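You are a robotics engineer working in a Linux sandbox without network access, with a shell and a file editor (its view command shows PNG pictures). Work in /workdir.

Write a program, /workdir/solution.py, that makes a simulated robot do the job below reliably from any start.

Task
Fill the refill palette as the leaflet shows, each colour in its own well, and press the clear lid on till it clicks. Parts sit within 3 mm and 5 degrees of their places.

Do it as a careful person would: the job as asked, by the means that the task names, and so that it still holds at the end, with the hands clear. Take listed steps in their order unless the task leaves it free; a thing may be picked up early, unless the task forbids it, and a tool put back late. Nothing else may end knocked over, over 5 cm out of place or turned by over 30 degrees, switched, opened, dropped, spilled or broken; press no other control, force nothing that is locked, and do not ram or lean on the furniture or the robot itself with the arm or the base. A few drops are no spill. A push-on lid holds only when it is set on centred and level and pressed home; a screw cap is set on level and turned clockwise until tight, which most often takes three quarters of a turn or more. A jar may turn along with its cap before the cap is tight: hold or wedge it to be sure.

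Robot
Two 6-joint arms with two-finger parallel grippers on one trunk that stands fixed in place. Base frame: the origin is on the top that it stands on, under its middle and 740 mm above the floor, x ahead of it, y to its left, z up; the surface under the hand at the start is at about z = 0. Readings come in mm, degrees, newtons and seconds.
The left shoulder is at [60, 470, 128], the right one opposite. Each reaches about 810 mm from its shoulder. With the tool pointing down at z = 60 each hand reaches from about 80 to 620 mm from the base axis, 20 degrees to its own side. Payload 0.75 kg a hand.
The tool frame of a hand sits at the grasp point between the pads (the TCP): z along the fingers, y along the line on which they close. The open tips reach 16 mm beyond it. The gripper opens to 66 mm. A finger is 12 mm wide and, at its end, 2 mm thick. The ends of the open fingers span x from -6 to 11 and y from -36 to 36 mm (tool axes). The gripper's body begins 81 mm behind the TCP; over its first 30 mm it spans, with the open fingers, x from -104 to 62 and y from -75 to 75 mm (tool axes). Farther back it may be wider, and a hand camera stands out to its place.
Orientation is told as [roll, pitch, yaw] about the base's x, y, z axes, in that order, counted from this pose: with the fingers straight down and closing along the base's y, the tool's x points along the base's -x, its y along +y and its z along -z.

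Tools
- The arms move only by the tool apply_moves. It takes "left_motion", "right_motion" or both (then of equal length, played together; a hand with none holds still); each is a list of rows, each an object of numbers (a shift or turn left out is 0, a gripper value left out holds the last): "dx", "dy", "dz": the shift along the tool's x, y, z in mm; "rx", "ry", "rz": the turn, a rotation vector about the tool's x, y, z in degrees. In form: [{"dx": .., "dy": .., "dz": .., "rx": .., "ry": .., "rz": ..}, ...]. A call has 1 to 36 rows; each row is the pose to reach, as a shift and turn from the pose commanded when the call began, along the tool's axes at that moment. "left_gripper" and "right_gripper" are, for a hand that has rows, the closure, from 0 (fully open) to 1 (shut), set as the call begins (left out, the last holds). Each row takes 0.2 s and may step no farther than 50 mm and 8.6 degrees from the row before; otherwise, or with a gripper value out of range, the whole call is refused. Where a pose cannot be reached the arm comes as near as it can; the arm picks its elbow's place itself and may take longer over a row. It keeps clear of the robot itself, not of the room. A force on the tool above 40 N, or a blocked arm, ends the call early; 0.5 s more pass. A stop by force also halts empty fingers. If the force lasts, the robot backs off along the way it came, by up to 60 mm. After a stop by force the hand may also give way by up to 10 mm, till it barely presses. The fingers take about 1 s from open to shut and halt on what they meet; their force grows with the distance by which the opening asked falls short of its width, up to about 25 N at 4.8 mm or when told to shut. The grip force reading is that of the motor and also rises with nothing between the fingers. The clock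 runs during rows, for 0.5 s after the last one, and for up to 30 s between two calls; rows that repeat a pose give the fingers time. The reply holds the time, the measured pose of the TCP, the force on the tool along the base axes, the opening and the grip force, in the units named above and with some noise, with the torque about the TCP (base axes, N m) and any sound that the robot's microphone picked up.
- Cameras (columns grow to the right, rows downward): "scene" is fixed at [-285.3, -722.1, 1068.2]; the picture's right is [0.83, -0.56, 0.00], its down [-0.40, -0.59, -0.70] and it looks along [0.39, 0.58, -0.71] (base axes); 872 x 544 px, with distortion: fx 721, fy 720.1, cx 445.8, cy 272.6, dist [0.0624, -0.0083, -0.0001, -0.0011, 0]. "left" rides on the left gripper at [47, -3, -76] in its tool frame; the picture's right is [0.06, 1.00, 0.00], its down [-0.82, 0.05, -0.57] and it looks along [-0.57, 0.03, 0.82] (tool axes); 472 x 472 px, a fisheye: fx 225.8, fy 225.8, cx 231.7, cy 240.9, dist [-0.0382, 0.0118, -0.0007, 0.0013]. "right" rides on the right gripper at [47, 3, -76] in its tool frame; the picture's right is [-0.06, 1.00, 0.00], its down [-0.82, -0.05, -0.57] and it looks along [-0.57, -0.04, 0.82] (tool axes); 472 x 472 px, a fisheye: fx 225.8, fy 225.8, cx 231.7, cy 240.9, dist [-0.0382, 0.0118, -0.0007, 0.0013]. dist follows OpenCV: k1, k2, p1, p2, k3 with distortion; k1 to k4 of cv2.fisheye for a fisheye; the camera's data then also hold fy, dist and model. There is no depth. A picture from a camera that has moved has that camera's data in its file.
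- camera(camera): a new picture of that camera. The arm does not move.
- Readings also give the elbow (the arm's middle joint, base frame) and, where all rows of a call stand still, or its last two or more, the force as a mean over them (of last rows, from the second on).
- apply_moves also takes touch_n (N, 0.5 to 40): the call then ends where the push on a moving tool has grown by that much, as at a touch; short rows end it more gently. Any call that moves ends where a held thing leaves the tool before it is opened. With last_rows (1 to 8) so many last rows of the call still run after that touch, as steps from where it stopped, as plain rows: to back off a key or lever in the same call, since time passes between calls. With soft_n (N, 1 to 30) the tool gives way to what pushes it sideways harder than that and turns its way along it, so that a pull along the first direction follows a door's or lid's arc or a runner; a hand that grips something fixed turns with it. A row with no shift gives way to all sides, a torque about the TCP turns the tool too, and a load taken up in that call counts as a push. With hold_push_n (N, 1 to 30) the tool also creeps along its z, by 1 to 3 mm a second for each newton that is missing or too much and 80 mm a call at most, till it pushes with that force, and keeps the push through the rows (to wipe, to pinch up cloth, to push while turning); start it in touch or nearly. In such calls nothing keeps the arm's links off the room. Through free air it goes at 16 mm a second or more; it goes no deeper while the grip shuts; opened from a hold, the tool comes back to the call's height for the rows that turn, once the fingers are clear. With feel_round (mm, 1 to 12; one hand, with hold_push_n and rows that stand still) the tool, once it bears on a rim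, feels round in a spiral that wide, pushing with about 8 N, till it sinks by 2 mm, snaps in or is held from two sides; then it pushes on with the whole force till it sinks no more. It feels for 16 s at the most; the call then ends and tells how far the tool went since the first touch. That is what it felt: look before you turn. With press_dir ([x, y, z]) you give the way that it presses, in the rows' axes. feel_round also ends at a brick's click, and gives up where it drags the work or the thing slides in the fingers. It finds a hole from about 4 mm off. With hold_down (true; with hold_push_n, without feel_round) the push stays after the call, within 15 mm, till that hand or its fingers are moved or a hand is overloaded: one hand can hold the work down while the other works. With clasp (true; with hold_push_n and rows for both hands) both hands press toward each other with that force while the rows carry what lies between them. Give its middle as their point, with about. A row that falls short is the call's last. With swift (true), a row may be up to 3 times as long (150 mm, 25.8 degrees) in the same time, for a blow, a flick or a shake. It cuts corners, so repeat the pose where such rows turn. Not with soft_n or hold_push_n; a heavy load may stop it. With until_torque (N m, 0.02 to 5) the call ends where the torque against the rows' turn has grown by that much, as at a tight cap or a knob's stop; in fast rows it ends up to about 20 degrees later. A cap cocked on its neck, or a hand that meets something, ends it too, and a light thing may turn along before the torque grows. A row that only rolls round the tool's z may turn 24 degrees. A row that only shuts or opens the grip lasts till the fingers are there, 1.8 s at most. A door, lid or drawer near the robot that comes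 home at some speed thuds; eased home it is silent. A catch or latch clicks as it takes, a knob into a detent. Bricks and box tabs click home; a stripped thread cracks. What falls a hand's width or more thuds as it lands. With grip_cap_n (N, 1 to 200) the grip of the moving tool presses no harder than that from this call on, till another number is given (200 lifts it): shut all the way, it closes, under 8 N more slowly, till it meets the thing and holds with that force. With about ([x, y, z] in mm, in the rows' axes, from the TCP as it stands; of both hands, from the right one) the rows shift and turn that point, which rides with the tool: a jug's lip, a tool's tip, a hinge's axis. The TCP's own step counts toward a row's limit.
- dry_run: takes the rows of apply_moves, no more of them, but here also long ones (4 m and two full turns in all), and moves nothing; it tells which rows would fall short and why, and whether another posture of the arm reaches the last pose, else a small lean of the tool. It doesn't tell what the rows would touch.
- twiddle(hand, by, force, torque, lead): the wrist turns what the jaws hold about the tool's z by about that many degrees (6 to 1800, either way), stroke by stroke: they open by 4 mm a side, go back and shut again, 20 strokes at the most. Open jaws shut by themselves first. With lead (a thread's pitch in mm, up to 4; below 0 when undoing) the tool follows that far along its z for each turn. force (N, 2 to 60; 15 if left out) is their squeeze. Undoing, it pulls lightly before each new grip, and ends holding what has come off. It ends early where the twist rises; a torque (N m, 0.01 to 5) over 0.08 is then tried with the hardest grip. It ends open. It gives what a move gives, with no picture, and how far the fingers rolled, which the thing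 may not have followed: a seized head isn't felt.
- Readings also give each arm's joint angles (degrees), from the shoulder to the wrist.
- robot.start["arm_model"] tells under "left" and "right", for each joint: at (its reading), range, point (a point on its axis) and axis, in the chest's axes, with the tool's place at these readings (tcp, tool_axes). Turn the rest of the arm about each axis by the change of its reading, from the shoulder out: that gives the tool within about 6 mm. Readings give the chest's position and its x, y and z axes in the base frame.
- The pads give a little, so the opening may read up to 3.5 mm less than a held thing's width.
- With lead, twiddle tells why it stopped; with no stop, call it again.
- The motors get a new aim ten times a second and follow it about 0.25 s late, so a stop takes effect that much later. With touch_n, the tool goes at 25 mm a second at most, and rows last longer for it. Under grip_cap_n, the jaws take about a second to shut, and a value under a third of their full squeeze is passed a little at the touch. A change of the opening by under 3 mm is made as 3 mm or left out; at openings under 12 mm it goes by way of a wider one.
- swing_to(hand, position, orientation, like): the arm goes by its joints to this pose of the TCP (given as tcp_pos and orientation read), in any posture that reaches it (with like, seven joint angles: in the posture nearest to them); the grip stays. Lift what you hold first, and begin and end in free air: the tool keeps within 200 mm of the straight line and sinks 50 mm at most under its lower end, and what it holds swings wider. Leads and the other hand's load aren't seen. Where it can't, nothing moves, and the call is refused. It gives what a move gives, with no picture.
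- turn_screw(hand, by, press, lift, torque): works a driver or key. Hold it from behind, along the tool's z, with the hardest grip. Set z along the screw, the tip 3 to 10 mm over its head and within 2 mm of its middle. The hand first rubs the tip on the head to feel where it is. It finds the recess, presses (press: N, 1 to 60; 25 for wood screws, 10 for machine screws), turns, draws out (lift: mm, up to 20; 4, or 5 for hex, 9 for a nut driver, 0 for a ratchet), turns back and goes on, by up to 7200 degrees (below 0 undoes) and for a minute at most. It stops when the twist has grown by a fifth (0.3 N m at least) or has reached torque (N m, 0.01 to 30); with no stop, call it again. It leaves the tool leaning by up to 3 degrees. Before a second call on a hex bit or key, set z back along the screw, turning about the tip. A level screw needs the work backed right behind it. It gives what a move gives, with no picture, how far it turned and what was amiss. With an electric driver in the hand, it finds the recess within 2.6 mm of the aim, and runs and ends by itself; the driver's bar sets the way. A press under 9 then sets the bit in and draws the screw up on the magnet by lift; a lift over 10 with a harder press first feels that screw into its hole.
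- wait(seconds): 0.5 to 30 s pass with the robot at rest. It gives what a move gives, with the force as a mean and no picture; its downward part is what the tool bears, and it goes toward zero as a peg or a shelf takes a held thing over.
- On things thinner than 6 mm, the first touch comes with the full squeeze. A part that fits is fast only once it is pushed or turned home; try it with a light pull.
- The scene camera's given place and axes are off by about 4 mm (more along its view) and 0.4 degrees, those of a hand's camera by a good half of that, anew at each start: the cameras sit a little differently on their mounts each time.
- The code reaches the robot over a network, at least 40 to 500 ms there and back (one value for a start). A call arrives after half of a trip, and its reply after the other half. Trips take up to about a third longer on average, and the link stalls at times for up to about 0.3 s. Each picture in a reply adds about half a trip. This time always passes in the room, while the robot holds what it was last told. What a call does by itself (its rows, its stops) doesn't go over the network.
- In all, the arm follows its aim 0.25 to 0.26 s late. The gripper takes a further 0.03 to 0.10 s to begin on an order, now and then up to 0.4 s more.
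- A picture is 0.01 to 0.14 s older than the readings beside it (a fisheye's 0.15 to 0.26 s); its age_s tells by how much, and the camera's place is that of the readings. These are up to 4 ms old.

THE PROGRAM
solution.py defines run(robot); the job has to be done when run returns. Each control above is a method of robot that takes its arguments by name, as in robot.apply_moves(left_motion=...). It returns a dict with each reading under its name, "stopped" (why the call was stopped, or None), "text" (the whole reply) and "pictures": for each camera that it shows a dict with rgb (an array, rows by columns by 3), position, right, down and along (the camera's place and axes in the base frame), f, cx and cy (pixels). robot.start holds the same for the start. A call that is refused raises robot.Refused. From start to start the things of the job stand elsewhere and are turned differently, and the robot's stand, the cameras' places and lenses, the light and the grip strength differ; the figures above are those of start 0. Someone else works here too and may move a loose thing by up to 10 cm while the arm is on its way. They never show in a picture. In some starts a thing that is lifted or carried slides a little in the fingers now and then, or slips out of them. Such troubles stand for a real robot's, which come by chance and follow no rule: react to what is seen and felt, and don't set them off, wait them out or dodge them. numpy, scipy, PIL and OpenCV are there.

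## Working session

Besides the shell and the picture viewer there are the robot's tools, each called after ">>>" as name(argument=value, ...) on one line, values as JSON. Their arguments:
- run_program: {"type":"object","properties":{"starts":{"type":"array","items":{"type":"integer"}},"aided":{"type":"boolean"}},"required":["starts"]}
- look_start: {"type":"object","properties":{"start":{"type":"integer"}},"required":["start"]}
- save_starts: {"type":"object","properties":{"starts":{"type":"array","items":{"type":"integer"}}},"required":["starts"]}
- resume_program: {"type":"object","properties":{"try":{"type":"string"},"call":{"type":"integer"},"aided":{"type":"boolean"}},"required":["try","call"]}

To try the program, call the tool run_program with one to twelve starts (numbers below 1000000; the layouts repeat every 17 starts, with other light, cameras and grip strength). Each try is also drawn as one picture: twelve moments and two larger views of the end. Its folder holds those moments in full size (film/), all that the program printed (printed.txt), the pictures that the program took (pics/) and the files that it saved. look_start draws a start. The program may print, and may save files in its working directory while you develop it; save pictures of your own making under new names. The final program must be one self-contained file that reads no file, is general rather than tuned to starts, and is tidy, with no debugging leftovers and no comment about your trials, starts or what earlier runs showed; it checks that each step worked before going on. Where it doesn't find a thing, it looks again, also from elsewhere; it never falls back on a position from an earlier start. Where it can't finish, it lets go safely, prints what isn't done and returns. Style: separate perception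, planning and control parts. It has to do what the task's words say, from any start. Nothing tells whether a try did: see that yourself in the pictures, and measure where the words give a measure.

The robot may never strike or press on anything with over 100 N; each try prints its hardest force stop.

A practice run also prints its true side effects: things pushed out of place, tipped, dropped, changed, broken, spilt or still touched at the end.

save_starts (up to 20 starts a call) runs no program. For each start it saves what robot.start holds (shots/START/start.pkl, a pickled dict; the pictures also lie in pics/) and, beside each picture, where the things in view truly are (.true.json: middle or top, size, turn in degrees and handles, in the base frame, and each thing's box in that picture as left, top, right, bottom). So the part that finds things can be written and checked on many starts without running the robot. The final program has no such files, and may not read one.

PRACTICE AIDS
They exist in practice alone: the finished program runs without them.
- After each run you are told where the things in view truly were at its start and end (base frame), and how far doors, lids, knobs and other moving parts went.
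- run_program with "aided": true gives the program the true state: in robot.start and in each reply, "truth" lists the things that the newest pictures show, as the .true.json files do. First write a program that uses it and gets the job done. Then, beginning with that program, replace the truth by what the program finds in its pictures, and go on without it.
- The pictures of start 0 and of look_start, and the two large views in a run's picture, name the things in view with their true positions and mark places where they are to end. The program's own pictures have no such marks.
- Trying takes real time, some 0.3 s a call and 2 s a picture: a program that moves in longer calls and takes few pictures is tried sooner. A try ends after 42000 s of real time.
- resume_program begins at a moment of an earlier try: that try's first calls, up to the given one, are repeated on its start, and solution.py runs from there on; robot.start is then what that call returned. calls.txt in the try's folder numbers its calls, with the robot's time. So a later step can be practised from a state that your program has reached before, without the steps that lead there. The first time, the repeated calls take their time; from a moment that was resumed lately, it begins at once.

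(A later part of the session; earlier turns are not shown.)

```bash
cd /workdir && cat src/p0_geometry.py src/p1_shapes.py src/p2_views.py
```

```text
"""Fill the refill palette as its leaflet shows and press the clear lid on.

Parts: geometry and the shapes of the things, perception, planning, control, and the job itself.
Lengths are in mm and angles in degrees; poses are 4 x 4 matrices.
"""
import copy
from dataclasses import dataclass

import cv2
import numpy as np
from scipy.optimize import least_squares, linear_sum_assignment
from scipy.spatial.transform import Rotation

# ======================================================================================
# Geometry
# ======================================================================================

TOOL_DOWN = np.diag([-1.0, 1.0, -1.0])


def pose(position=(0.0, 0.0, 0.0), rotation=np.eye(3)):
    matrix = np.eye(4)
    matrix[:3, :3] = rotation
    matrix[:3, 3] = position
    return matrix


def turn(rotvec):
    return cv2.Rodrigues(np.radians(np.asarray(rotvec, float)))[0]


def turn_vector(rotation):
    return Rotation.from_matrix(rotation).as_rotvec(degrees=True)


def from_vector(v):
    return pose(v[:3], turn(v[3:]))


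def to_vector(matrix):
    return np.r_[matrix[:3, 3], turn_vector(matrix[:3, :3])]


def invert(matrix):
    return pose(-matrix[:3, :3].T @ matrix[:3, 3], matrix[:3, :3].T)


def apply(matrix, points):
    return np.asarray(points, float) @ matrix[:3, :3].T + matrix[:3, 3]


def flat_pose(x, y, z=0.0, yaw=0.0):
    return pose((x, y, z), turn((0.0, 0.0, yaw)))


def down_pose(x, y, z, yaw):
    """Tool pose with the fingers straight down."""
    return pose((x, y, z), turn((0.0, 0.0, yaw)) @ TOOL_DOWN)


def raised(matrix, height):
    return pose((0.0, 0.0, height)) @ matrix


def levelled(matrix, z):
    return flat_pose(*matrix[:2, 3], z, yaw_of(matrix))


def yaw_of(matrix):
    return float(np.degrees(np.arctan2(-matrix[0, 1], matrix[1, 1])))


def tilt_of(matrix):
    return float(np.degrees(np.arccos(min(1.0, abs(matrix[2, 2])))))


def wrap(angle, period=360.0):
    return (angle + period / 2) % period - period / 2


def unit(vectors):
    return vectors / (np.linalg.norm(vectors, axis=-1, keepdims=True) + 1e-12)


def pose_change(after, before):
    """Shift of the origin and turn, both along the base axes."""
    return np.r_[after[:3, 3] - before[:3, 3], turn_vector(after[:3, :3] @ before[:3, :3].T)]


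def is_near(first, second, distance, angle):
    """Whether two poses agree, but for their height."""
    change = pose_change(first, second)
    return np.hypot(*change[:2]) < distance and np.linalg.norm(change[3:]) < angle


def nearest_rotation(columns):
    u, _, vt = np.linalg.svd(np.array(columns, float).T)
    return u @ vt


# ======================================================================================
# Shapes of the things. A thing's frame lies in the middle of its underside, x along its length.
# ======================================================================================

GAMMA = 2.2
GREY = (0.85, 1.0, 1.3)    # colours are given as shares of the table's red, green and blue


@dataclass(frozen=True)
class Shape:
    half: tuple        # half length and half width
    height: float
    period: float      # turn after which it looks the same; 0 if it is round
    face: tuple        # half length and half width of the coloured top
    face_depth: float  # how far the colour reaches down the long sides
    grip_width: float
    grip_depth: float  # how far the fingertips reach down it
    seat_depth: float  # how far it sinks below the palette's top


@dataclass(frozen=True)
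class Well:
    shape: Shape
    x: float
    y: float


@dataclass(frozen=True)
class Mark:
    """How an edge shows, going outward: as a step or a thin line towards a colour, or as the end of a face."""
    style: str
    cue: tuple
    least: float
    gamma: float = GAMMA   # the power of the picture's values that blur mixes evenly
    beyond: float = 0.0    # how far outside a face's outline it lies


@dataclass(frozen=True)
class Kind:
    name: str
    shape: Shape
    colours: tuple     # several where it shines
    mark: Mark         # of its top's outline


WELL_RIM = Mark("step", (0.33, 0.33, 0.33), 0.012)
INSERT_SIDE = Mark("step", (1.0, 0.0, 0.0), 0.02)
BASE_SIDE = Mark("step", (-0.6, 0.0, 1.0), 0.012)
FINGER_SIDE = Mark("step", (0.33, 0.33, 0.33), 0.04)
LID_WALL = Mark("step", (-0.33, -0.33, -0.33), 0.008)
GOLD_LINE = Mark("line", (0.8, 0.0, -1.0), 0.008)
GOLD_BAND = Mark("step", (-0.3, 1.0, -0.7), 0.015)
PAPER_END = Mark("step", (0.0, 0.0, -1.0), 0.03)
PRINT_END = Mark("step", (0.0, 0.0, 1.0), 0.1)
METAL_RIM_END = Mark("step", (0.2, 0.0, -1.0), 0.025, beyond=0.65)
FACE_END = Mark("face", (), 0.03)


def coloured_pan(name, shape, colour):
    """Its metal rim may be of any brightness, so its outline is taken where the colour fades to grey."""
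    gamma = 1.2
    own, grey = np.power(colour, gamma), unit(np.power(GREY, gamma))
    chroma = own - (own @ grey) * grey
    return Kind(name, shape, (colour,), Mark("step", tuple(-unit(chroma)), 0.04 * np.linalg.norm(chroma), gamma))


ROUND_PAN = Shape((13.0, 13.0), 13.0, 0.0, (12.0, 12.0), 0.5, 26.0, 6.0, 6.0)
SQUARE_PAN = Shape((16.0, 16.0), 13.0, 90.0, (15.0, 15.0), 0.5, 32.0, 6.0, 6.0)
BRUSH = Shape((48.0, 6.0), 12.0, 180.0, (24.4, 5.7), 12.0, 12.0, 6.0, 4.0)
GLOSS = Shape((27.0, 6.0), 12.0, 180.0, (18.5, 5.5), 12.0, 12.0, 6.0, 4.0)
LID = Shape((89.0, 62.0), 39.0, 180.0, (11.0, 11.0), 10.0, 22.5, 16.0, 6.0)

REFILLS = (
    Kind("cream eyeshadow", ROUND_PAN, ((1.15, 1.22, 1.33),), METAL_RIM_END),
    Kind("black eyeshadow", ROUND_PAN, ((0.255, 0.28, 0.36),), FACE_END),
    coloured_pan("gold eyeshadow", ROUND_PAN, (1.0, 0.86, 0.37)),
    coloured_pan("brown eyeshadow", ROUND_PAN, (0.55, 0.385, 0.34)),
    coloured_pan("teal eyeshadow", ROUND_PAN, (0.21, 0.71, 0.9)),
    coloured_pan("purple eyeshadow", ROUND_PAN, (0.55, 0.36, 1.05)),
    coloured_pan("blue eyeshadow", ROUND_PAN, (0.3, 0.53, 1.37)),
    coloured_pan("green eyeshadow", ROUND_PAN, (0.48, 0.88, 0.45)),
    coloured_pan("pink blusher", SQUARE_PAN, (1.21, 0.68, 1.17)),
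    coloured_pan("orange blusher", SQUARE_PAN, (1.2, 0.78, 0.5)),
    Kind("brush", BRUSH, ((1.1, 0.9, 1.18), (1.16, 1.1, 1.38)), FACE_END),
    Kind("lip gloss", GLOSS, ((0.88, 0.22, 0.34), (0.7, 0.1, 0.18), (0.95, 0.42, 0.56), (1.05, 0.65, 0.84)), FACE_END),
)
KNOB_COLOURS = ((0.8, 0.7, 0.42), (1.0, 0.96, 0.7), (1.2, 1.3, 1.05), (1.2, 1.4, 1.4), (1.2, 1.45, 1.8))
CLEAR_LID = Kind("clear lid", LID, KNOB_COLOURS, GOLD_LINE)

PALETTE_HALF = (90.0, 63.0)
INSERT_HALF = (85.0, 58.0)
LEDGE_HEIGHT = 8.0
PALETTE_HEIGHT = 14.0
WELL_PLAY = 1.5
WELLS = ([Well(ROUND_PAN, x, y) for y in (36.0, -7.0) for x in (-65.0, -25.0, 15.0)]
         + [Well(SQUARE_PAN, 59.0, 36.0), Well(SQUARE_PAN, 59.0, -7.0),
            Well(BRUSH, -31.0, -44.0), Well(GLOSS, 52.0, -44.0)])
LID_WELL = Well(LID, 0.0, 0.0)
LID_INSIDE_HALF = (86.0, 59.0)
LID_LINE_HEIGHT = 3.0
LID_DEPTH = 17.0           # without its knob
LID_REST = 8.0             # height at which it lies on its tray
TRAY_FLOOR = 4.0

# The leaflet's frame lies in the middle of its lower edge, with y up the page and z towards the reader.
LEAFLET_HALF = (210.0, 152.5)
LEAFLET_SLOPE = 60.0
DIAGRAM_CENTRE = (134.0, 64.7, 0.0)     # of the view from above
DIAGRAM_SCALE = 0.688

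FULL_OPENING = 66.0
FINGERTIP = np.array([3.0, 0.0, 17.4])
# Seen from the hand's camera, with y counted outward from the finger's inner face.
FINGER_SILHOUETTE = np.array([[14.04, 13.48, -10.0], [8.35, 2.38, 17.37], [7.5, 0.0, 17.37],
                              [-1.25, 0.0, 17.37], [-14.9, 3.78, -20.0]])
FINGER_COVER = np.array([[10.0, -0.7, 18.3], [-2.5, -0.7, 18.3], [-26.0, 4.5, -45.0], [-26.0, 4.5, -70.0],
                         [-10.0, 70.0, -70.0], [19.0, 70.0, -35.0], [19.0, 25.0, -25.0], [15.5, 13.0, -10.0]])


@dataclass
class Edges:
    """Points on edges that run anticlockwise round a face."""
    points: np.ndarray
    tangents: np.ndarray
    mark: Mark

    def only(self, keep):
        return Edges(self.points[keep], self.tangents[keep], self.mark)

    def moved(self, placed):
        return Edges(apply(placed, self.points), self.tangents @ placed[:3, :3].T, self.mark)

    def facing(self, eye):
        """How far the eye is outside each edge."""
        return np.sum((eye - self.points) * np.cross(self.tangents, (0.0, 0.0, 1.0)), axis=1)

    def dropped(self, eye, depth):
        """The silhouette of a block: where a side is in view, its lower edge bounds it."""
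        points = self.points.copy()
        points[self.facing(eye) > 0, 2] -= depth
        return Edges(points, self.tangents, self.mark)


def box_corners(centre, half):
    return np.array(centre) + np.array([[-1, -1, 0], [1, -1, 0], [1, 1, 0], [-1, 1, 0]]) * (*half, 0.0)


def outline(shape):
    """Corners of a box a little larger than the thing."""
    return np.vstack([box_corners((0.0, 0.0, z), np.add(shape.half, 1.5)) for z in (0.0, shape.height)])


def nearest_alike(placed, other, shape):
    """The pose, turned so that the thing looks the same and lies most nearly like the other pose."""
    off = wrap(yaw_of(other) - yaw_of(placed))
    return placed @ flat_pose(0.0, 0.0, 0.0, off - wrap(off, shape.period) if shape.period else off)


def line_edges(first, last, mark, spacing, margin):
    length = np.linalg.norm(last - first)
    along = np.linspace(margin, length - margin, max(2, int((length - 2 * margin) / spacing) + 1))
    tangents = np.tile((last - first) / length, (len(along), 1))
    return Edges(first + tangents * along[:, None], tangents, mark)


def box_edges(centre, half, mark, spacing, margin):
    """The four sides of a rectangle, beginning with a short one."""
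    corners = box_corners(centre, half)
    return [line_edges(corners[i - 1], corners[i], mark, spacing, margin) for i in range(4)]


def circle_edges(centre, radius, mark, count):
    angles = (np.arange(count) + 0.5) * 2 * np.pi / count
    outward = np.stack([np.cos(angles), np.sin(angles), np.zeros(count)], axis=1)
    return [Edges(np.array(centre) + radius * outward, np.cross((0.0, 0.0, 1.0), outward), mark)]


def face_edges(eye, kind, spacing=1.5):
    shape = kind.shape
    centre, half = (0.0, 0.0, shape.height), np.add(shape.face, kind.mark.beyond)
    if not shape.period:
        rim, = circle_edges(centre, half[0], kind.mark, int(6 * shape.face[0] / spacing))
        return [rim.dropped(eye, shape.face_depth)]
    end_mark = kind.mark if shape is SQUARE_PAN else GOLD_BAND
    ends = box_edges(centre, half, end_mark, spacing * half[1] / half[0], 1.5)[::2]
    sides = box_edges(centre, half, kind.mark, spacing, 1.5)[1::2]
    return ends + [side.dropped(eye, shape.face_depth) for side in sides]


def well_edges(well):
    centre, half = (well.x, well.y, PALETTE_HEIGHT), np.add(well.shape.half, WELL_PLAY)
    if not well.shape.period:
        return circle_edges(centre, half[0], WELL_RIM, 24)
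    return box_edges(centre, half, WELL_RIM, 4.0, 3.0)


def insert_edges(eye):
    sides = box_edges((0.0, 0.0, PALETTE_HEIGHT), INSERT_HALF, INSERT_SIDE, 4.0, 4.0)
    return [side.dropped(eye, PALETTE_HEIGHT - LEDGE_HEIGHT) for side in sides]


def palette_edges(eye, empty_wells, seated):
    """The palette's outline, its empty wells, and the (kind, pose) of the parts in the others."""
    edges = insert_edges(eye)
    for side in box_edges((0.0, 0.0, LEDGE_HEIGHT), PALETTE_HALF, BASE_SIDE, 4.0, 4.0):
        hidden_width = -side.facing(eye)[0] * (PALETTE_HEIGHT - LEDGE_HEIGHT) / max(eye[2] - PALETTE_HEIGHT, 1.0)
        if hidden_width < PALETTE_HALF[0] - INSERT_HALF[0] - 1.5:
            edges.append(side.dropped(eye, LEDGE_HEIGHT))
    for well in empty_wells:
        edges += well_edges(well)
    for kind, placed in seated:
        edges += [side.moved(placed) for side in face_edges(apply(invert(placed), eye), kind, 4.0)]
    return edges


def lid_edges():
    return (box_edges((0.0, 0.0, LID_LINE_HEIGHT), LID.half, GOLD_LINE, 3.0, 4.0)
            + box_edges((0.0, 0.0, 0.0), LID_INSIDE_HALF, LID_WALL, 3.0, 4.0))


def leaflet_edges(margin=0.0):
    return box_edges((0.0, LEAFLET_HALF[1], 0.0), np.add(LEAFLET_HALF, margin), PAPER_END, 15.0, 15.0 + margin)


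def finger_edges(opening):
    corners = FINGER_SILHOUETTE + (0.0, opening / 2, 0.0)
    mirrored = corners * (1, -1, 1)
    lines = []
    for first, last, spacing, margin in ((0, 1, 1.9, 4.5), (2, 3, 0.85, 1.3), (3, 4, 2.1, 6.0)):
        lines.append(line_edges(corners[first], corners[last], FINGER_SIDE, spacing, margin))
        lines.append(line_edges(mirrored[last], mirrored[first], FINGER_SIDE, spacing, margin))
    return lines
# ======================================================================================
# Perception: pictures and the fitting of edges
# ======================================================================================

FISHEYE_FIELD = 1.06                    # radius of the lit circle over the focal length
WOOD_TINT = np.array([0.17, 0.28])      # log(red / green) and log(green / blue) of the table, roughly
BARE_TABLE = ((30.0, 400.0), (-450.0, 450.0))


class Lens:
    def __init__(self, picture):
        self.focal = np.array([picture["f"], picture["fy"]])
        self.centre = np.array([picture["cx"], picture["cy"]])
        self.k = np.array(picture["dist"])
        self.fisheye = picture["model"] == "fisheye"
        self.size = picture["rgb"].shape[:2]

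    def project(self, points):
        k = self.k
        if self.fisheye:
            radius = np.hypot(points[..., 0], points[..., 1]) + 1e-12
            angle = np.arctan2(radius, points[..., 2])
            a2 = angle * angle
            scale = angle * (1 + a2 * (k[0] + a2 * (k[1] + a2 * (k[2] + a2 * k[3])))) / radius
            return points[..., :2] * scale[..., None] * self.focal + self.centre
        depth = np.maximum(points[..., 2], 1e-3)
        x, y = np.clip(points[..., 0] / depth, -1.2, 1.2), np.clip(points[..., 1] / depth, -1.2, 1.2)
        r2 = x * x + y * y
        scale = 1 + r2 * (k[0] + r2 * (k[1] + r2 * k[4]))
        return np.stack([x * scale + 2 * k[2] * x * y + k[3] * (r2 + 2 * x * x),
                         y * scale + k[2] * (r2 + 2 * y * y) + 2 * k[3] * x * y], axis=-1) * self.focal + self.centre

    def free_pixels(self, mount=None, opening=0.0):
        """Pixels that show the room, not the lens's rim or the hand that carries the camera."""
        free = np.zeros(self.size, np.uint8)
        free[2:-2, 2:-2] = 1
        if self.fisheye:
            rows, columns = np.indices(self.size)
            radius = np.hypot(columns - self.centre[0], rows - self.centre[1])
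            free[(radius > FISHEYE_FIELD * self.focal[0]) | (rows > self.centre[1] + 0.7 * self.focal[1])] = 0
        if mount is not None:
            corners = FINGER_COVER + (0.0, opening / 2, 0.0)
            rim = np.linspace(corners, np.roll(corners, -1, axis=0), 8, axis=1).reshape(-1, 3)
            for side in (-1, 1):
                pixels = self.project(apply(invert(mount), rim * (1, side, 1)))
                cv2.fillPoly(free, [np.round(pixels).astype(np.int32)], 0)
        return free


def told_place(picture):
    return pose(picture["position"], nearest_rotation([picture["right"], picture["down"], picture["along"]]))


def grid(x_range, y_range, z, step):
    x, y = np.meshgrid(np.arange(*x_range, step), np.arange(*y_range, step))
    return np.stack([x, y, np.full_like(x, z)], axis=-1)


def look_up(image, pixels, interpolation=cv2.INTER_LINEAR):
    flat = pixels.reshape(len(pixels), -1, 2).astype(np.float32)
    return cv2.remap(image, flat, None, interpolation).reshape(pixels.shape[:-1] + image.shape[2:])


def tint_of(colours):
    logs = np.log(np.maximum(colours, 1e-3))
    return logs[..., :2] - logs[..., 1:]


class View:
    """A picture with the camera's place. Its colours are scaled so that the table is (1, 1, 1).

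    tables collects the table's colour from each picture of one camera; their median is used.
    """

    def __init__(self, picture, place, tables, mount=None, opening=0.0):
        self.lens = Lens(picture)
        self.place = place
        self.eye = place[:3, 3]
        self.free = self.lens.free_pixels(mount, opening)
        self.image = cv2.GaussianBlur(picture["rgb"].astype(np.float32) ** GAMMA, (0, 0), 0.6) ** (1 / GAMMA)
        tables.append(self._table_colour())
        self.image /= np.median(tables, axis=0)
        self.brightest = 255.0 / np.median(tables, axis=0)

    def _table_colour(self):
        colours, seen = self.colours(grid(*BARE_TABLE, 0.0, 4.0))
        colours = colours[seen]
        if len(colours) < 100:
            colours = self.image[self.free > 0][::20]
        colours = colours[colours.mean(axis=1) >= 0.6 * np.percentile(colours.mean(axis=1), 90)]
        tints, tint = tint_of(colours), WOOD_TINT
        for width in (0.12, 0.08, 0.05, 0.04):
            weights = np.exp(-0.5 * np.sum((tints - tint) ** 2, axis=1) / width ** 2) + 1e-9
            tint = weights @ tints / weights.sum()
        level = np.percentile(colours[weights >= 0.3 * weights.max(), 1], 70)
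        return max(level, 1.0) * np.exp([tint[0], 0.0, -tint[1]]).astype(np.float32)

    def project(self, points):
        return self.lens.project(apply(invert(self.place), points))

    def shows(self, pixels):
        return look_up(self.free, pixels, cv2.INTER_NEAREST) > 0

    def colours(self, points):
        pixels = self.project(points)
        return look_up(self.image, pixels), self.shows(pixels)

    def without(self, outline):
        """The same view, blind to whatever lies within these points."""
        view = copy.copy(self)
        view.free = self.free.copy()
        hull = cv2.convexHull(np.round(self.project(outline)).astype(np.int32))
        cv2.fillPoly(view.free, [hull], 0)
        return view


@dataclass
class Fit:
    pose: np.ndarray
    count: int          # number of edge points that lie on an edge of the picture
    whole: float        # their share of all the edge points
    support: float      # their share of those in view
    shares: list        # the same for each of the edges
    doubt: np.ndarray   # standard deviation of the shifts and turns along the thing's own axes


def contrast(profiles, mark):
    """How strongly the mark shows along each profile, but for six samples at either end."""
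    if mark.style == "face":
        distance = np.linalg.norm(profiles - profiles[:, :3].mean(axis=1, keepdims=True), axis=-1)
        first_change = np.clip(1.3 - distance[:, :-12] / (distance[:, 12:] + 1e-3), 0.0, 1.0)
        return (distance[:, 8:-4] - distance[:, 4:-8]) * first_change
    signal = profiles @ np.array(mark.cue, np.float32)
    if mark.style == "line":
        return signal[:, 6:-6] - np.maximum(signal[:, :-12], signal[:, 12:])
    return signal[:, 8:-4] - signal[:, 4:-8]


def find_edges(view, edges, reach):
    """Search across each edge point. Gives the pixels found, the directions, and which are in view and found."""
    pixels = view.project(edges.points)
    along = unit(view.project(edges.points + 0.1 * edges.tangents) - pixels)
    across = np.stack([-along[:, 1], along[:, 0]], axis=1)
    step = 0.25
    offsets = np.arange(-reach - 7 * step, reach + 7.5 * step, step)
    line = pixels[:, None] + across[:, None] * offsets[None, :, None]
    profiles = sum(look_up(view.image, line + side * along[:, None]) for side in (-1, 0, 1)) / 3
    offsets, rows = offsets[6:-6], np.arange(len(pixels))
    seen = contrast(profiles, edges.mark)
    peak = np.argmax(seen * (1 - 0.4 * (offsets / reach) ** 2), axis=1).clip(1, len(offsets) - 2)
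    strong = seen[rows, peak] > edges.mark.least
    light = contrast(profiles ** edges.mark.gamma, edges.mark)
    for _ in range(4):
        peak = (peak + np.argmax([light[rows, peak + i] for i in (-1, 0, 1)], axis=0) - 1).clip(1, len(offsets) - 2)
    before, top, after = (light[rows, peak + i] for i in (-1, 0, 1))
    offset = offsets[peak] + step * np.clip(0.5 * (before - after) / np.minimum(before - 2 * top + after, -1e-9), -1, 1)
    found = pixels + across * offset[:, None]
    in_view = view.shows(pixels)
    return found, across, in_view, in_view & view.shows(found) & strong & (np.abs(offset) < reach)


def fit_edges(view, edges_for, guess, spread, reaches, expected=None):
    """Move a thing from the guessed pose till its edges lie on those of the picture.

    edges_for gives the edges as seen from an eye in the thing's frame; spread is the standard deviation
    of its pose about the expected one; reaches are the search widths, in pixels, of the rounds.
    """
    expected = guess if expected is None else expected
    state, weight = to_vector(invert(expected) @ guess), 1 / np.asarray(spread, float) ** 2
    for reach in reaches:
        placed = expected @ from_vector(state)
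        model = edges_for(apply(invert(placed), view.eye))
        points = np.vstack([edges.points for edges in model])
        searches = [find_edges(view, edges.moved(placed), reach) for edges in model]
        found, across, in_view, good = (np.concatenate(column) for column in zip(*searches))

        def misses(v):
            return np.sum((view.project(apply(expected @ from_vector(v), points)) - found) * across, axis=1)

        tolerance = max(0.4, reach / 4)
        slope = np.stack([misses(state + d) - misses(state) for d in 0.01 * np.eye(6)], axis=1) / 0.01
        for _ in range(6):
            miss = misses(state)
            trust = good / (1 + (miss / tolerance) ** 2) / (2 * tolerance) ** 2
            information = slope.T @ (slope * trust[:, None]) + np.diag(weight)
            state = state - np.linalg.solve(information, slope.T @ (trust * miss) + weight * state)
    met = good & (np.abs(misses(state)) < 0.7)
    owner = np.repeat(np.arange(len(model)), [len(edges.points) for edges in model])
    shares = np.bincount(owner, met) / np.maximum(np.bincount(owner, in_view), 1)
    return Fit(expected @ from_vector(state), int(met.sum()), met.mean(), met.sum() / max(in_view.sum(), 1), list(shares),
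               np.sqrt(np.diag(np.linalg.inv(information))))


def find_mount(picture, told_mount, opening):
    """The camera's true place on the hand, from the fingers in its picture; None if they don't show well."""
    view = View(picture, told_place(picture), [])
    at_camera = pose(told_mount[:3, 3])
    model = [edges.moved(invert(at_camera)) for edges in finger_edges(opening)]
    guess = view.place @ invert(told_mount) @ at_camera
    fit = fit_edges(view, lambda eye: model, guess, (2.5, 2.5, 3.0, 0.4, 0.4, 0.4), (14, 10, 6, 3, 2, 2))
    return at_camera @ invert(fit.pose) @ view.place if fit.support > 0.7 else None
```

```bash
cd /workdir && cat src/p3_finding.py src/p4_arm_model.py
```

```text
# ======================================================================================
# Perception: finding and measuring the things
# ======================================================================================

# Standard deviations of a pose (shifts, then turns) before a picture is fitted.
ANYHOW = (30.0, 30.0, 15.0, 5.0, 5.0, 10.0)
ON_TABLE = (15.0, 15.0, 3.0, 0.5, 0.5, 10.0)
LYING = (6.0, 6.0, 6.0, 0.5, 0.5, 8.0)
IN_HAND = (2.0, 2.0, 6.0, 1.0, 1.0, 2.0)
AT_REST = (5.0, 5.0, 1.0, 0.2, 0.2, 3.0)
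SLIDE = np.array([0.6, 0.6, 3.0])            # of a part in the fingers, sideways and down

WOOD = ((1.0, 1.0, 1.0),)
PRINT_HAZE = np.array([0.19, 0.21, 0.23])    # what the leaflet's drawing of the lid adds to the colours
PRINT_STRENGTH = 0.56


def about(centre, radius):
    return (centre[0] - radius, centre[0] + radius), (centre[1] - radius, centre[1] + radius)


def stencil(half, yaw, step, margin=0.0, is_round=False):
    """A thing's footprint, grown by the margin, as a kernel for a map with this step."""
    reach = int(np.ceil((np.hypot(*half) + 12.0) / step))
    x, y = np.meshgrid(*[np.arange(-reach, reach + 1) * step] * 2)
    along, across = np.abs(np.stack([x, y], axis=-1) @ turn((0.0, 0.0, yaw))[:2, :2]).transpose(2, 0, 1)
    outside = np.hypot(x, y) - half[0] if is_round else np.maximum(along - half[0], across - half[1])
    return np.clip((margin - outside) / step + 0.5, 0.0, 1.0).astype(np.float32)


def covered_mean(values, seen, kernel):
    """Mean of the values in view under the kernel, and the share of it that is in view."""
    kernel = kernel / kernel.sum()
    share = cv2.filter2D(seen, -1, kernel, borderType=cv2.BORDER_CONSTANT)
    return cv2.filter2D(values * seen, -1, kernel, borderType=cv2.BORDER_CONSTANT) / np.maximum(share, 1e-3), share


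def best_matches(like, seen, points, half, yaws, border, count, is_round=False):
    """Places where a footprint is like the thing and its border is not: (score, x, y, yaw), best first."""
    step = points[0, 1, 0] - points[0, 0, 0]
    like, seen = like.astype(np.float32), seen.astype(np.float32)
    scores = []
    for yaw in yaws:
        inside, inside_share = covered_mean(like, seen, stencil(half, yaw, step, -1.0, is_round))
        ring = stencil(half, yaw, step, border, is_round) - stencil(half, yaw, step, 1.0, is_round)
        around, around_share = covered_mean(like, seen, ring)
        scores.append((inside - around) * np.clip(np.minimum(inside_share, around_share) / 0.5, 0.0, 1.0) ** 2)
    best, best_yaw = np.max(scores, axis=0), np.argmax(scores, axis=0)
    matches = []
    for _ in range(count):
        index = np.unravel_index(np.argmax(best), best.shape)
        if best[index] <= 0:
            break
        matches.append((float(best[index]), points[index][0], points[index][1], yaws[best_yaw[index]]))
        best[np.linalg.norm(points - points[index], axis=-1) < max(min(half), 12.0)] = 0.0
    return matches


def likeness(view, colours, references, shade=0.55):
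    """From 0 to 1, how like one of the references each colour is; shade counts less than glare."""
    def features(values):
        level = values.mean(axis=-1, keepdims=True)
        return tint_of(values + 0.01 + 0.05 * level), np.log(level[..., 0] + 0.05)

    tint, level = features(colours)
    scores = []
    for reference in references:
        own_tint, own_level = features(np.minimum(reference, view.brightest))
        tint_miss = np.linalg.norm(tint - own_tint, axis=-1) / (0.045 + 0.2 * np.linalg.norm(own_tint))
        level_miss = (level - own_level) / np.where(level < own_level, shade, 0.2)
        scores.append(np.exp(-0.5 * (tint_miss ** 2 + level_miss ** 2)))
    return np.max(scores, axis=0)


def bare_table(view, area):
    """Points of the table, and how far each is from anything that isn't bare wood in this view."""
    step = 3.0
    points = grid(*area, 0.0, step)
    colours, seen = view.colours(points)
    bare = cv2.medianBlur(np.uint8(seen & (likeness(view, colours, WOOD, shade=1.0) > 0.1)), 3)
    return points, step * cv2.distanceTransform(np.pad(bare, 1), cv2.DIST_L2, 3)[1:-1, 1:-1]


def track_palette(view, guess, contents, spread):
    return fit_edges(view, lambda eye: palette_edges(eye, *contents), guess, spread, (5, 3, 2, 2), levelled(guess, 0.0))


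def home_in_on_palette(view, guess, contents, spread):
    """Fits of the palette, either way round, from a rough guess."""
    rough = fit_edges(view, insert_edges, guess, spread, (20, 14, 9, 6, 4)).pose
    return [track_palette(view, rough @ flat_pose(0.0, 0.0, 0.0, half_turn), contents, spread) for half_turn in (0, 180)]


def best_palette(fits):
    return max((fit for fit in fits if fit.support > 0.52 and fit.count > 70), key=lambda fit: fit.count, default=None)


def search_palette(view, area, contents, spread):
    """The palette anywhere in the area; None if nothing there fits. An end of it may be hidden."""
    points = grid(*area, PALETTE_HEIGHT - 3.0, 3.0)
    colours, seen = view.colours(points)
    darkness = np.clip((0.6 - colours[..., 0]) / 0.25, 0.0, 1.0)
    guesses = [flat_pose(x, y, 0.0, yaw) @ pose((along, 0.0, 0.0))
               for score, x, y, yaw in best_matches(darkness, seen, points, INSERT_HALF, np.arange(0, 180, 4), 11.0, 2)
               for along in (0.0, -30.0, 30.0) if score > 0.15]
    return best_palette(fit for guess in guesses for fit in home_in_on_palette(view, guess, contents, spread))


def follow_palette(view, last, contents):
    """The palette where it last lay, or else nearby; None if it doesn't show."""
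    fits = [track_palette(view, last, contents, AT_REST)]
    if fits[0].support < 0.65:
        spread = np.maximum(AT_REST, (15.0, 15.0, 0.0, 0.0, 0.0, 8.0))
        found = search_palette(view, about(last[:3, 3], 230.0), contents, spread)
        fits += home_in_on_palette(view, last, contents, spread) + ([] if found is None else [found])
    return best_palette(fits)


def face_colours(view, shape, placed):
    x, y = np.meshgrid(*(np.linspace(-0.55, 0.55, 7) * half for half in shape.face))
    colours, seen = view.colours(apply(placed, np.stack([x, y, np.full_like(x, shape.height)], axis=-1)))
    return colours[seen]


def track_part(view, kind, guess, spread, reaches=(6, 4, 3, 2, 2)):
    """The part near the guessed pose; None unless its outline, and a refill's colour, show there."""
    if kind.shape is LID:
        fit = fit_edges(view, lambda eye: lid_edges(), guess, spread, reaches)
        return fit if fit.support > 0.35 and fit.count > 80 else None
    fit = fit_edges(view, lambda eye: face_edges(eye, kind), guess, spread, reaches)
    colours = face_colours(view, kind.shape, fit.pose)
    if len(colours) < 10 or likeness(view, colours, kind.colours, shade=1.5).mean() < 0.25:
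        return None
    return fit if fit.support > 0.45 and fit.count >= 12 else None


def standing_out(colours):
    """From 0 to 1, how much each colour of a map differs from the usual one around it."""
    usual = cv2.medianBlur(np.uint8(np.clip(100 * colours, 0, 255)), 37) / 100
    return np.clip(np.linalg.norm(colours - usual, axis=-1) / (0.25 * np.linalg.norm(usual, axis=-1) + 0.02), 0.0, 1.0)


def part_matches(view, kind, area, floor, count):
    """Places where the part's top, or the lid's knob, might lie by its colour: (score, pose), best first."""
    shape = kind.shape
    points = grid(*area, floor + shape.height - shape.face_depth / 3, 1.5)
    colours, seen = view.colours(points)
    like = likeness(view, colours, kind.colours) * (standing_out(colours) if shape is LID else 1.0)
    is_round = shape in (ROUND_PAN, LID)
    yaws = np.zeros(1) if is_round else np.arange(0.0, shape.period, 10.0)
    matches = best_matches(like, seen, points, shape.face, yaws, 7.0, count, is_round)
    return [(score, flat_pose(x, y, floor, yaw)) for score, x, y, yaw in matches if score > 0.12]


def lid_about_knob(view, placed):
    """The pose turned so that most of the lid's rim shows."""
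    def showing(turned):
        return sum(find_edges(view, edges.moved(turned), 2.5)[3].sum() for edges in lid_edges())

    return max((placed @ flat_pose(0.0, 0.0, 0.0, yaw) for yaw in range(0, 180, 2)), key=showing)


def shows_whole(shape, fit):
    """Whether a long thing's ends show, so that the fit can't have slid along it."""
    if shape is LID:
        return fit.count > 130 and np.sort(np.maximum(fit.shares[:4], fit.shares[4:]))[1] > 0.4
    return shape.period != 180.0 or min(fit.shares[:2]) > 0.25


def search_part(view, kind, area, floor, allowed, least=0.0):
    """The part anywhere in the area, lying at about this height; None unless it shows more plainly than least."""
    best = None
    for score, guess in part_matches(view, kind, area, floor, 5):
        if score > least and allowed(guess):
            guess = lid_about_knob(view, guess) if kind.shape is LID else guess
            fit = track_part(view, kind, guess, LYING, (5, 4, 3, 2, 2) if view.lens.fisheye else (2, 2))
            if fit is not None and shows_whole(kind.shape, fit) and score * fit.whole > least:
                least, best = score * fit.whole, fit
    return best


def at_height(view, shape, placed, z):
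    """The pose, slid along the line of sight to this height."""
    ray = apply(placed, (0.0, 0.0, LID_LINE_HEIGHT if shape is LID else shape.height)) - view.eye
    return pose(ray * (z - placed[2, 3]) / ray[2]) @ placed


def track_held(view, kind, expected):
    """The part in the fingers, which may have slid down in them; None if it doesn't show."""
    fits = (track_part(view, kind, raised(expected, -slide), IN_HAND, (6, 4, 2, 2))
            for slide in np.arange(0.0, kind.shape.grip_depth, 3.5))
    best = max((fit for fit in fits if fit is not None and shows_whole(kind.shape, fit)),
               key=lambda fit: fit.count, default=None)
    return best or search_part(view, kind, about(expected[:3, 3], 45.0), expected[2, 3],
                               lambda guess: is_near(guess, expected, 25.0, 360.0))


def height_after_slide(view, shape, seen, expected):
    """Only the lid is large enough to show its distance. A refill is put where it has had to slide the least."""
    if shape is LID:
        return seen[2, 3]
    level = at_height(view, shape, seen, expected[2, 3])
    shift = pose_change(level, expected)[:3] / SLIDE
    rate = pose_change(at_height(view, shape, level, level[2, 3] + 1.0), level)[:3] / SLIDE
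    return expected[2, 3] - shift @ rate / (rate @ rate)


def stands_on_wood(view, shape, placed):
    around = box_edges((0.0, 0.0, 0.0), np.add(shape.half, 7.0), None, 3.0, 0.0)
    colours, seen = view.colours(apply(placed, np.vstack([side.points for side in around])))
    return np.sum(seen & (likeness(view, colours, WOOD, shade=1.5) > 0.1)) > 0.4 * seen.sum()


def crossing(sights, shape):
    """Where the part stands, from the (eye, pose) of two views: where their lines of sight to its top meet."""
    eyes = np.array([eye for eye, _ in sights])
    rays = unit(np.array([apply(placed, (0.0, 0.0, shape.height)) for _, placed in sights]) - eyes)
    across = np.eye(3) - rays[:, :, None] * rays[:, None, :]
    top = np.linalg.solve(across.sum(axis=0), np.einsum("nij,nj->i", across, eyes))
    rotation = sights[-1][1][:3, :3]
    return pose(top - rotation[:, 2] * shape.height, rotation)


def resting_pose(view, shape, seen, first_eye, first, floor_known):
    """Where the part lies, from this view and a first one, whose height was that of the likely floor."""
    if shape is LID:
        return levelled(seen, seen[2, 3])
    floor = first[2, 3]
    rise = crossing([(first_eye, first), (view.eye, seen)], shape)[2, 3] - floor
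    height = max(0.0, floor + (rise / 4 if floor_known and rise < 4.5 else rise))
    return levelled(at_height(view, shape, seen, height), height)


def shows_at(view, kind, placed):
    fit = track_part(view, kind, placed, LYING)
    return fit is not None and is_near(at_height(view, kind.shape, fit.pose, placed[2, 3]), placed, 2.5, 5.0)


def search_leaflet(view, area):
    """The leaflet with its lower edge anywhere in the area, facing the robot; None if it doesn't show."""
    step = 10.0
    feet = grid(*area, 0.0, step).reshape(-1, 1, 3)
    inside, outside = (np.vstack([side.points[::2] for side in leaflet_edges(margin)]) for margin in (-step, step))
    best_score, best = 0.0, None
    for yaw in range(-126, -53, 3):
        facing = pose(rotation=turn((0.0, 0.0, yaw)) @ turn((LEAFLET_SLOPE, 0.0, 0.0)))
        (paper, seen), (beyond, seen_too) = (view.colours(feet + apply(facing, ring)) for ring in (inside, outside))
        scores = np.sum(np.clip(paper[..., 2] - beyond[..., 2], -0.2, 0.2) * seen * seen_too, axis=1)
        if scores.max() > best_score:
            best_score, best = scores.max(), pose(feet[np.argmax(scores), 0]) @ facing
    if best is None:
        return None
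    fit = fit_edges(view, lambda eye: leaflet_edges(), best, (10.0, 5.0, 10.0, 1.0, 3.0, 1.0), (10, 7, 4, 3, 2))
    return fit if fit.support > 0.45 and fit.count > 20 else None


def read_leaflet(view, leaflet):
    """Which refill the view from above shows in each well; None if it isn't clear."""
    frame = box_edges((0.0, 0.0, 0.0), np.multiply(PALETTE_HALF, DIAGRAM_SCALE), PRINT_END, 4.0, 4.0)
    fit = fit_edges(view, lambda eye: frame, leaflet @ pose(DIAGRAM_CENTRE), (6.0, 6.0, 6.0, 1.0, 1.0, 2.0), (9, 6, 4, 2))
    margin = box_edges((0.0, 0.0, 0.0), np.multiply(PALETTE_HALF, DIAGRAM_SCALE) + 6.0, None, 4.0, 0.0)
    paper, seen = view.colours(apply(fit.pose, np.vstack([side.points for side in margin])))
    if fit.support < 0.6 or seen.mean() < 0.6:
        return None
    light = np.median(paper[seen].mean(axis=1))
    misses = np.full((len(WELLS), len(REFILLS)), 9.0)
    for row, well in enumerate(WELLS):
        spots = grid(*about((well.x, well.y), 0.5 * well.shape.face[1]), 0.0, 1.0)
        colours, seen = view.colours(apply(fit.pose, spots * DIAGRAM_SCALE))
        if seen.mean() < 0.4:
            return None
        printed = np.median(colours[seen], axis=0) / light
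        for column, kind in enumerate(REFILLS):
            if kind.shape is well.shape:
                misses[row, column] = np.linalg.norm(printed - PRINT_HAZE - PRINT_STRENGTH * np.array(kind.colours[0]))
    rows, columns = linear_sum_assignment(misses)
    if misses[rows, columns].max() > 0.22 or np.any(columns != misses.argmin(axis=1)):
        return None
    return [REFILLS[column] for column in columns]
# ======================================================================================
# Planning: the arm's kinematics
# ======================================================================================

DRIVEN_JOINTS = [0, 1, 3, 4, 5, 6]
SWIVEL, SHOULDER, ELBOW, FOREARM, WRIST, ROLL = range(6)
EASY_POSTURE = np.array([0.0, 20.0, 50.0, 0.0, 110.0, 0.0])


class Chain:
    """One arm as its joint readings describe it."""

    def __init__(self, start, hand):
        model = start["arm_model"][hand]
        chest = pose(start["chest position"], nearest_rotation(start["chest axes"]))
        self.zero = np.array(model["at"])[DRIVEN_JOINTS]
        self.limits = np.array(model["range"])[DRIVEN_JOINTS]
        self.axes = unit(np.array(model["axis"])[DRIVEN_JOINTS]) @ chest[:3, :3].T
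        self.points = apply(chest, np.array(model["point"])[DRIVEN_JOINTS])
        self.tool = chest @ pose(model["tcp"], nearest_rotation(model["tool_axes"]))
        self.yaw_rates = np.round(self.jacobian(EASY_POSTURE)[5])
        self.length = np.linalg.norm(np.diff(self.points[[SHOULDER, ELBOW, WRIST]], axis=0), axis=1).sum()
        self.wrist = apply(invert(self.tool), self.points[WRIST])

    def _links(self, joints):
        frames = [np.eye(4)]
        for axis, point, angle in zip(self.axes, self.points, joints - self.zero):
            rotation = turn(axis * angle)
            frames.append(frames[-1] @ pose(point - rotation @ point, rotation))
        return np.array(frames[1:])

    def forward(self, joints):
        return self._links(joints)[-1] @ self.tool

    def pivots(self, joints):
        """The axes of the joints and a point on each."""
        links = self._links(joints)
        return (np.einsum("nij,nj->ni", links[:, :3, :3], self.axes),
                np.einsum("nij,nj->ni", links[:, :3, :3], self.points) + links[:, :3, 3])

    def jacobian(self, joints, point=None):
        """Shift of a point of the tool (the TCP if none is given) and turn, for a degree of each joint."""
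        axes, points = self.pivots(joints)
        point = self.forward(joints)[:3, 3] if point is None else point
        return np.vstack([np.radians(np.cross(axes, point - points)).T, axes.T])

    def bearing(self, point):
        return float(np.degrees(np.arctan2(point[1] - self.points[SWIVEL, 1], point[0] - self.points[SWIVEL, 0])))

    def _posture_towards(self, goal):
        joints = EASY_POSTURE.copy()
        swivel = self.bearing(goal[:3, 3]) - self.bearing(self.forward(joints)[:3, 3])
        joints[SWIVEL] = wrap(swivel) * self.yaw_rates[SWIVEL]
        joints[ROLL] = wrap(yaw_of(goal) - yaw_of(self.forward(joints))) * self.yaw_rates[ROLL]
        return joints

    def inverse(self, goal, near=None):
        joints = self._posture_towards(goal) if near is None else np.array(near, float)
        for _ in range(30):
            step = np.linalg.lstsq(self.jacobian(joints), pose_change(goal, self.forward(joints)), rcond=1e-6)[0]
            joints += step / max(1.0, np.abs(step).max() / 25.0)
            if np.abs(step).max() < 1e-3:
                break
        return joints

    def room(self, goal):
        """How far this pose is from a joint's limit (degrees) or the arm's full stretch (mm); below 0 if beyond."""
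        slack = self.length - np.linalg.norm(apply(goal, self.wrist) - self.points[SHOULDER])
        if slack < 0:
            return slack
        joints = self.inverse(goal)
        if np.abs(pose_change(goal, self.forward(joints))).max() > 0.1:
            return -1.0
        return min(slack, np.min([joints - self.limits[:, 0], self.limits[:, 1] - joints]))


class Calibration:
    """Where the hand truly is: the offsets of the joint readings, fitted to views of the palette."""
    SPREAD = np.array([3.0, 0.5, 0.5, 3.0, 2.0, 4.0, 2.0])      # of the six offsets and the lift
    NOISE = np.array([0.3, 0.3, 0.3, 0.1, 0.1, 0.1])
    ANCHOR_DOUBT = np.array([8.0, 8.0, 1.5])

    def __init__(self, chain):
        self.chain = chain
        self.offsets, self.lift = np.zeros(6), 0.0
        self.sightings = []

    def tool(self, joints):
        return raised(self.chain.forward(joints + self.offsets), self.lift)

    def joints(self, goal, near=None):
        seed = None if near is None else near + self.offsets
        return self.chain.inverse(raised(goal, -self.lift), seed) - self.offsets

    def add(self, joints, fit, anchor):
        """Take in a view of the palette, which the other cameras put at the anchor. Gives the palette's pose."""
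        in_tool = invert(self.tool(joints)) @ fit.pose
        self.sightings.append((joints, in_tool, np.hypot(fit.doubt, self.NOISE)))
        start = np.r_[self.offsets, self.lift]
        best = least_squares(self._misses, start, args=(anchor,), loss="cauchy", f_scale=2.0, x_scale=self.SPREAD).x
        self.offsets, self.lift = best[:6], best[6]
        return levelled(self.tool(joints) @ in_tool, 0.0)

    def _misses(self, values, anchor):
        """The palette lies flat on the table in every view, and in most it lies where it lay in the last."""
        misses, last = [values / self.SPREAD], anchor
        for index, (joints, in_tool, doubt) in enumerate(self.sightings):
            palette = raised(self.chain.forward(joints + values[:6]), values[6]) @ in_tool
            flat = levelled(palette, 0.0)
            misses.append((to_vector(invert(flat) @ palette) / doubt)[2:5])
            misses.append(to_vector(invert(last) @ flat)[[0, 1, 5]] / (doubt[[0, 1, 5]] if index else self.ANCHOR_DOUBT))
            last = flat
        return np.concatenate(misses)
```

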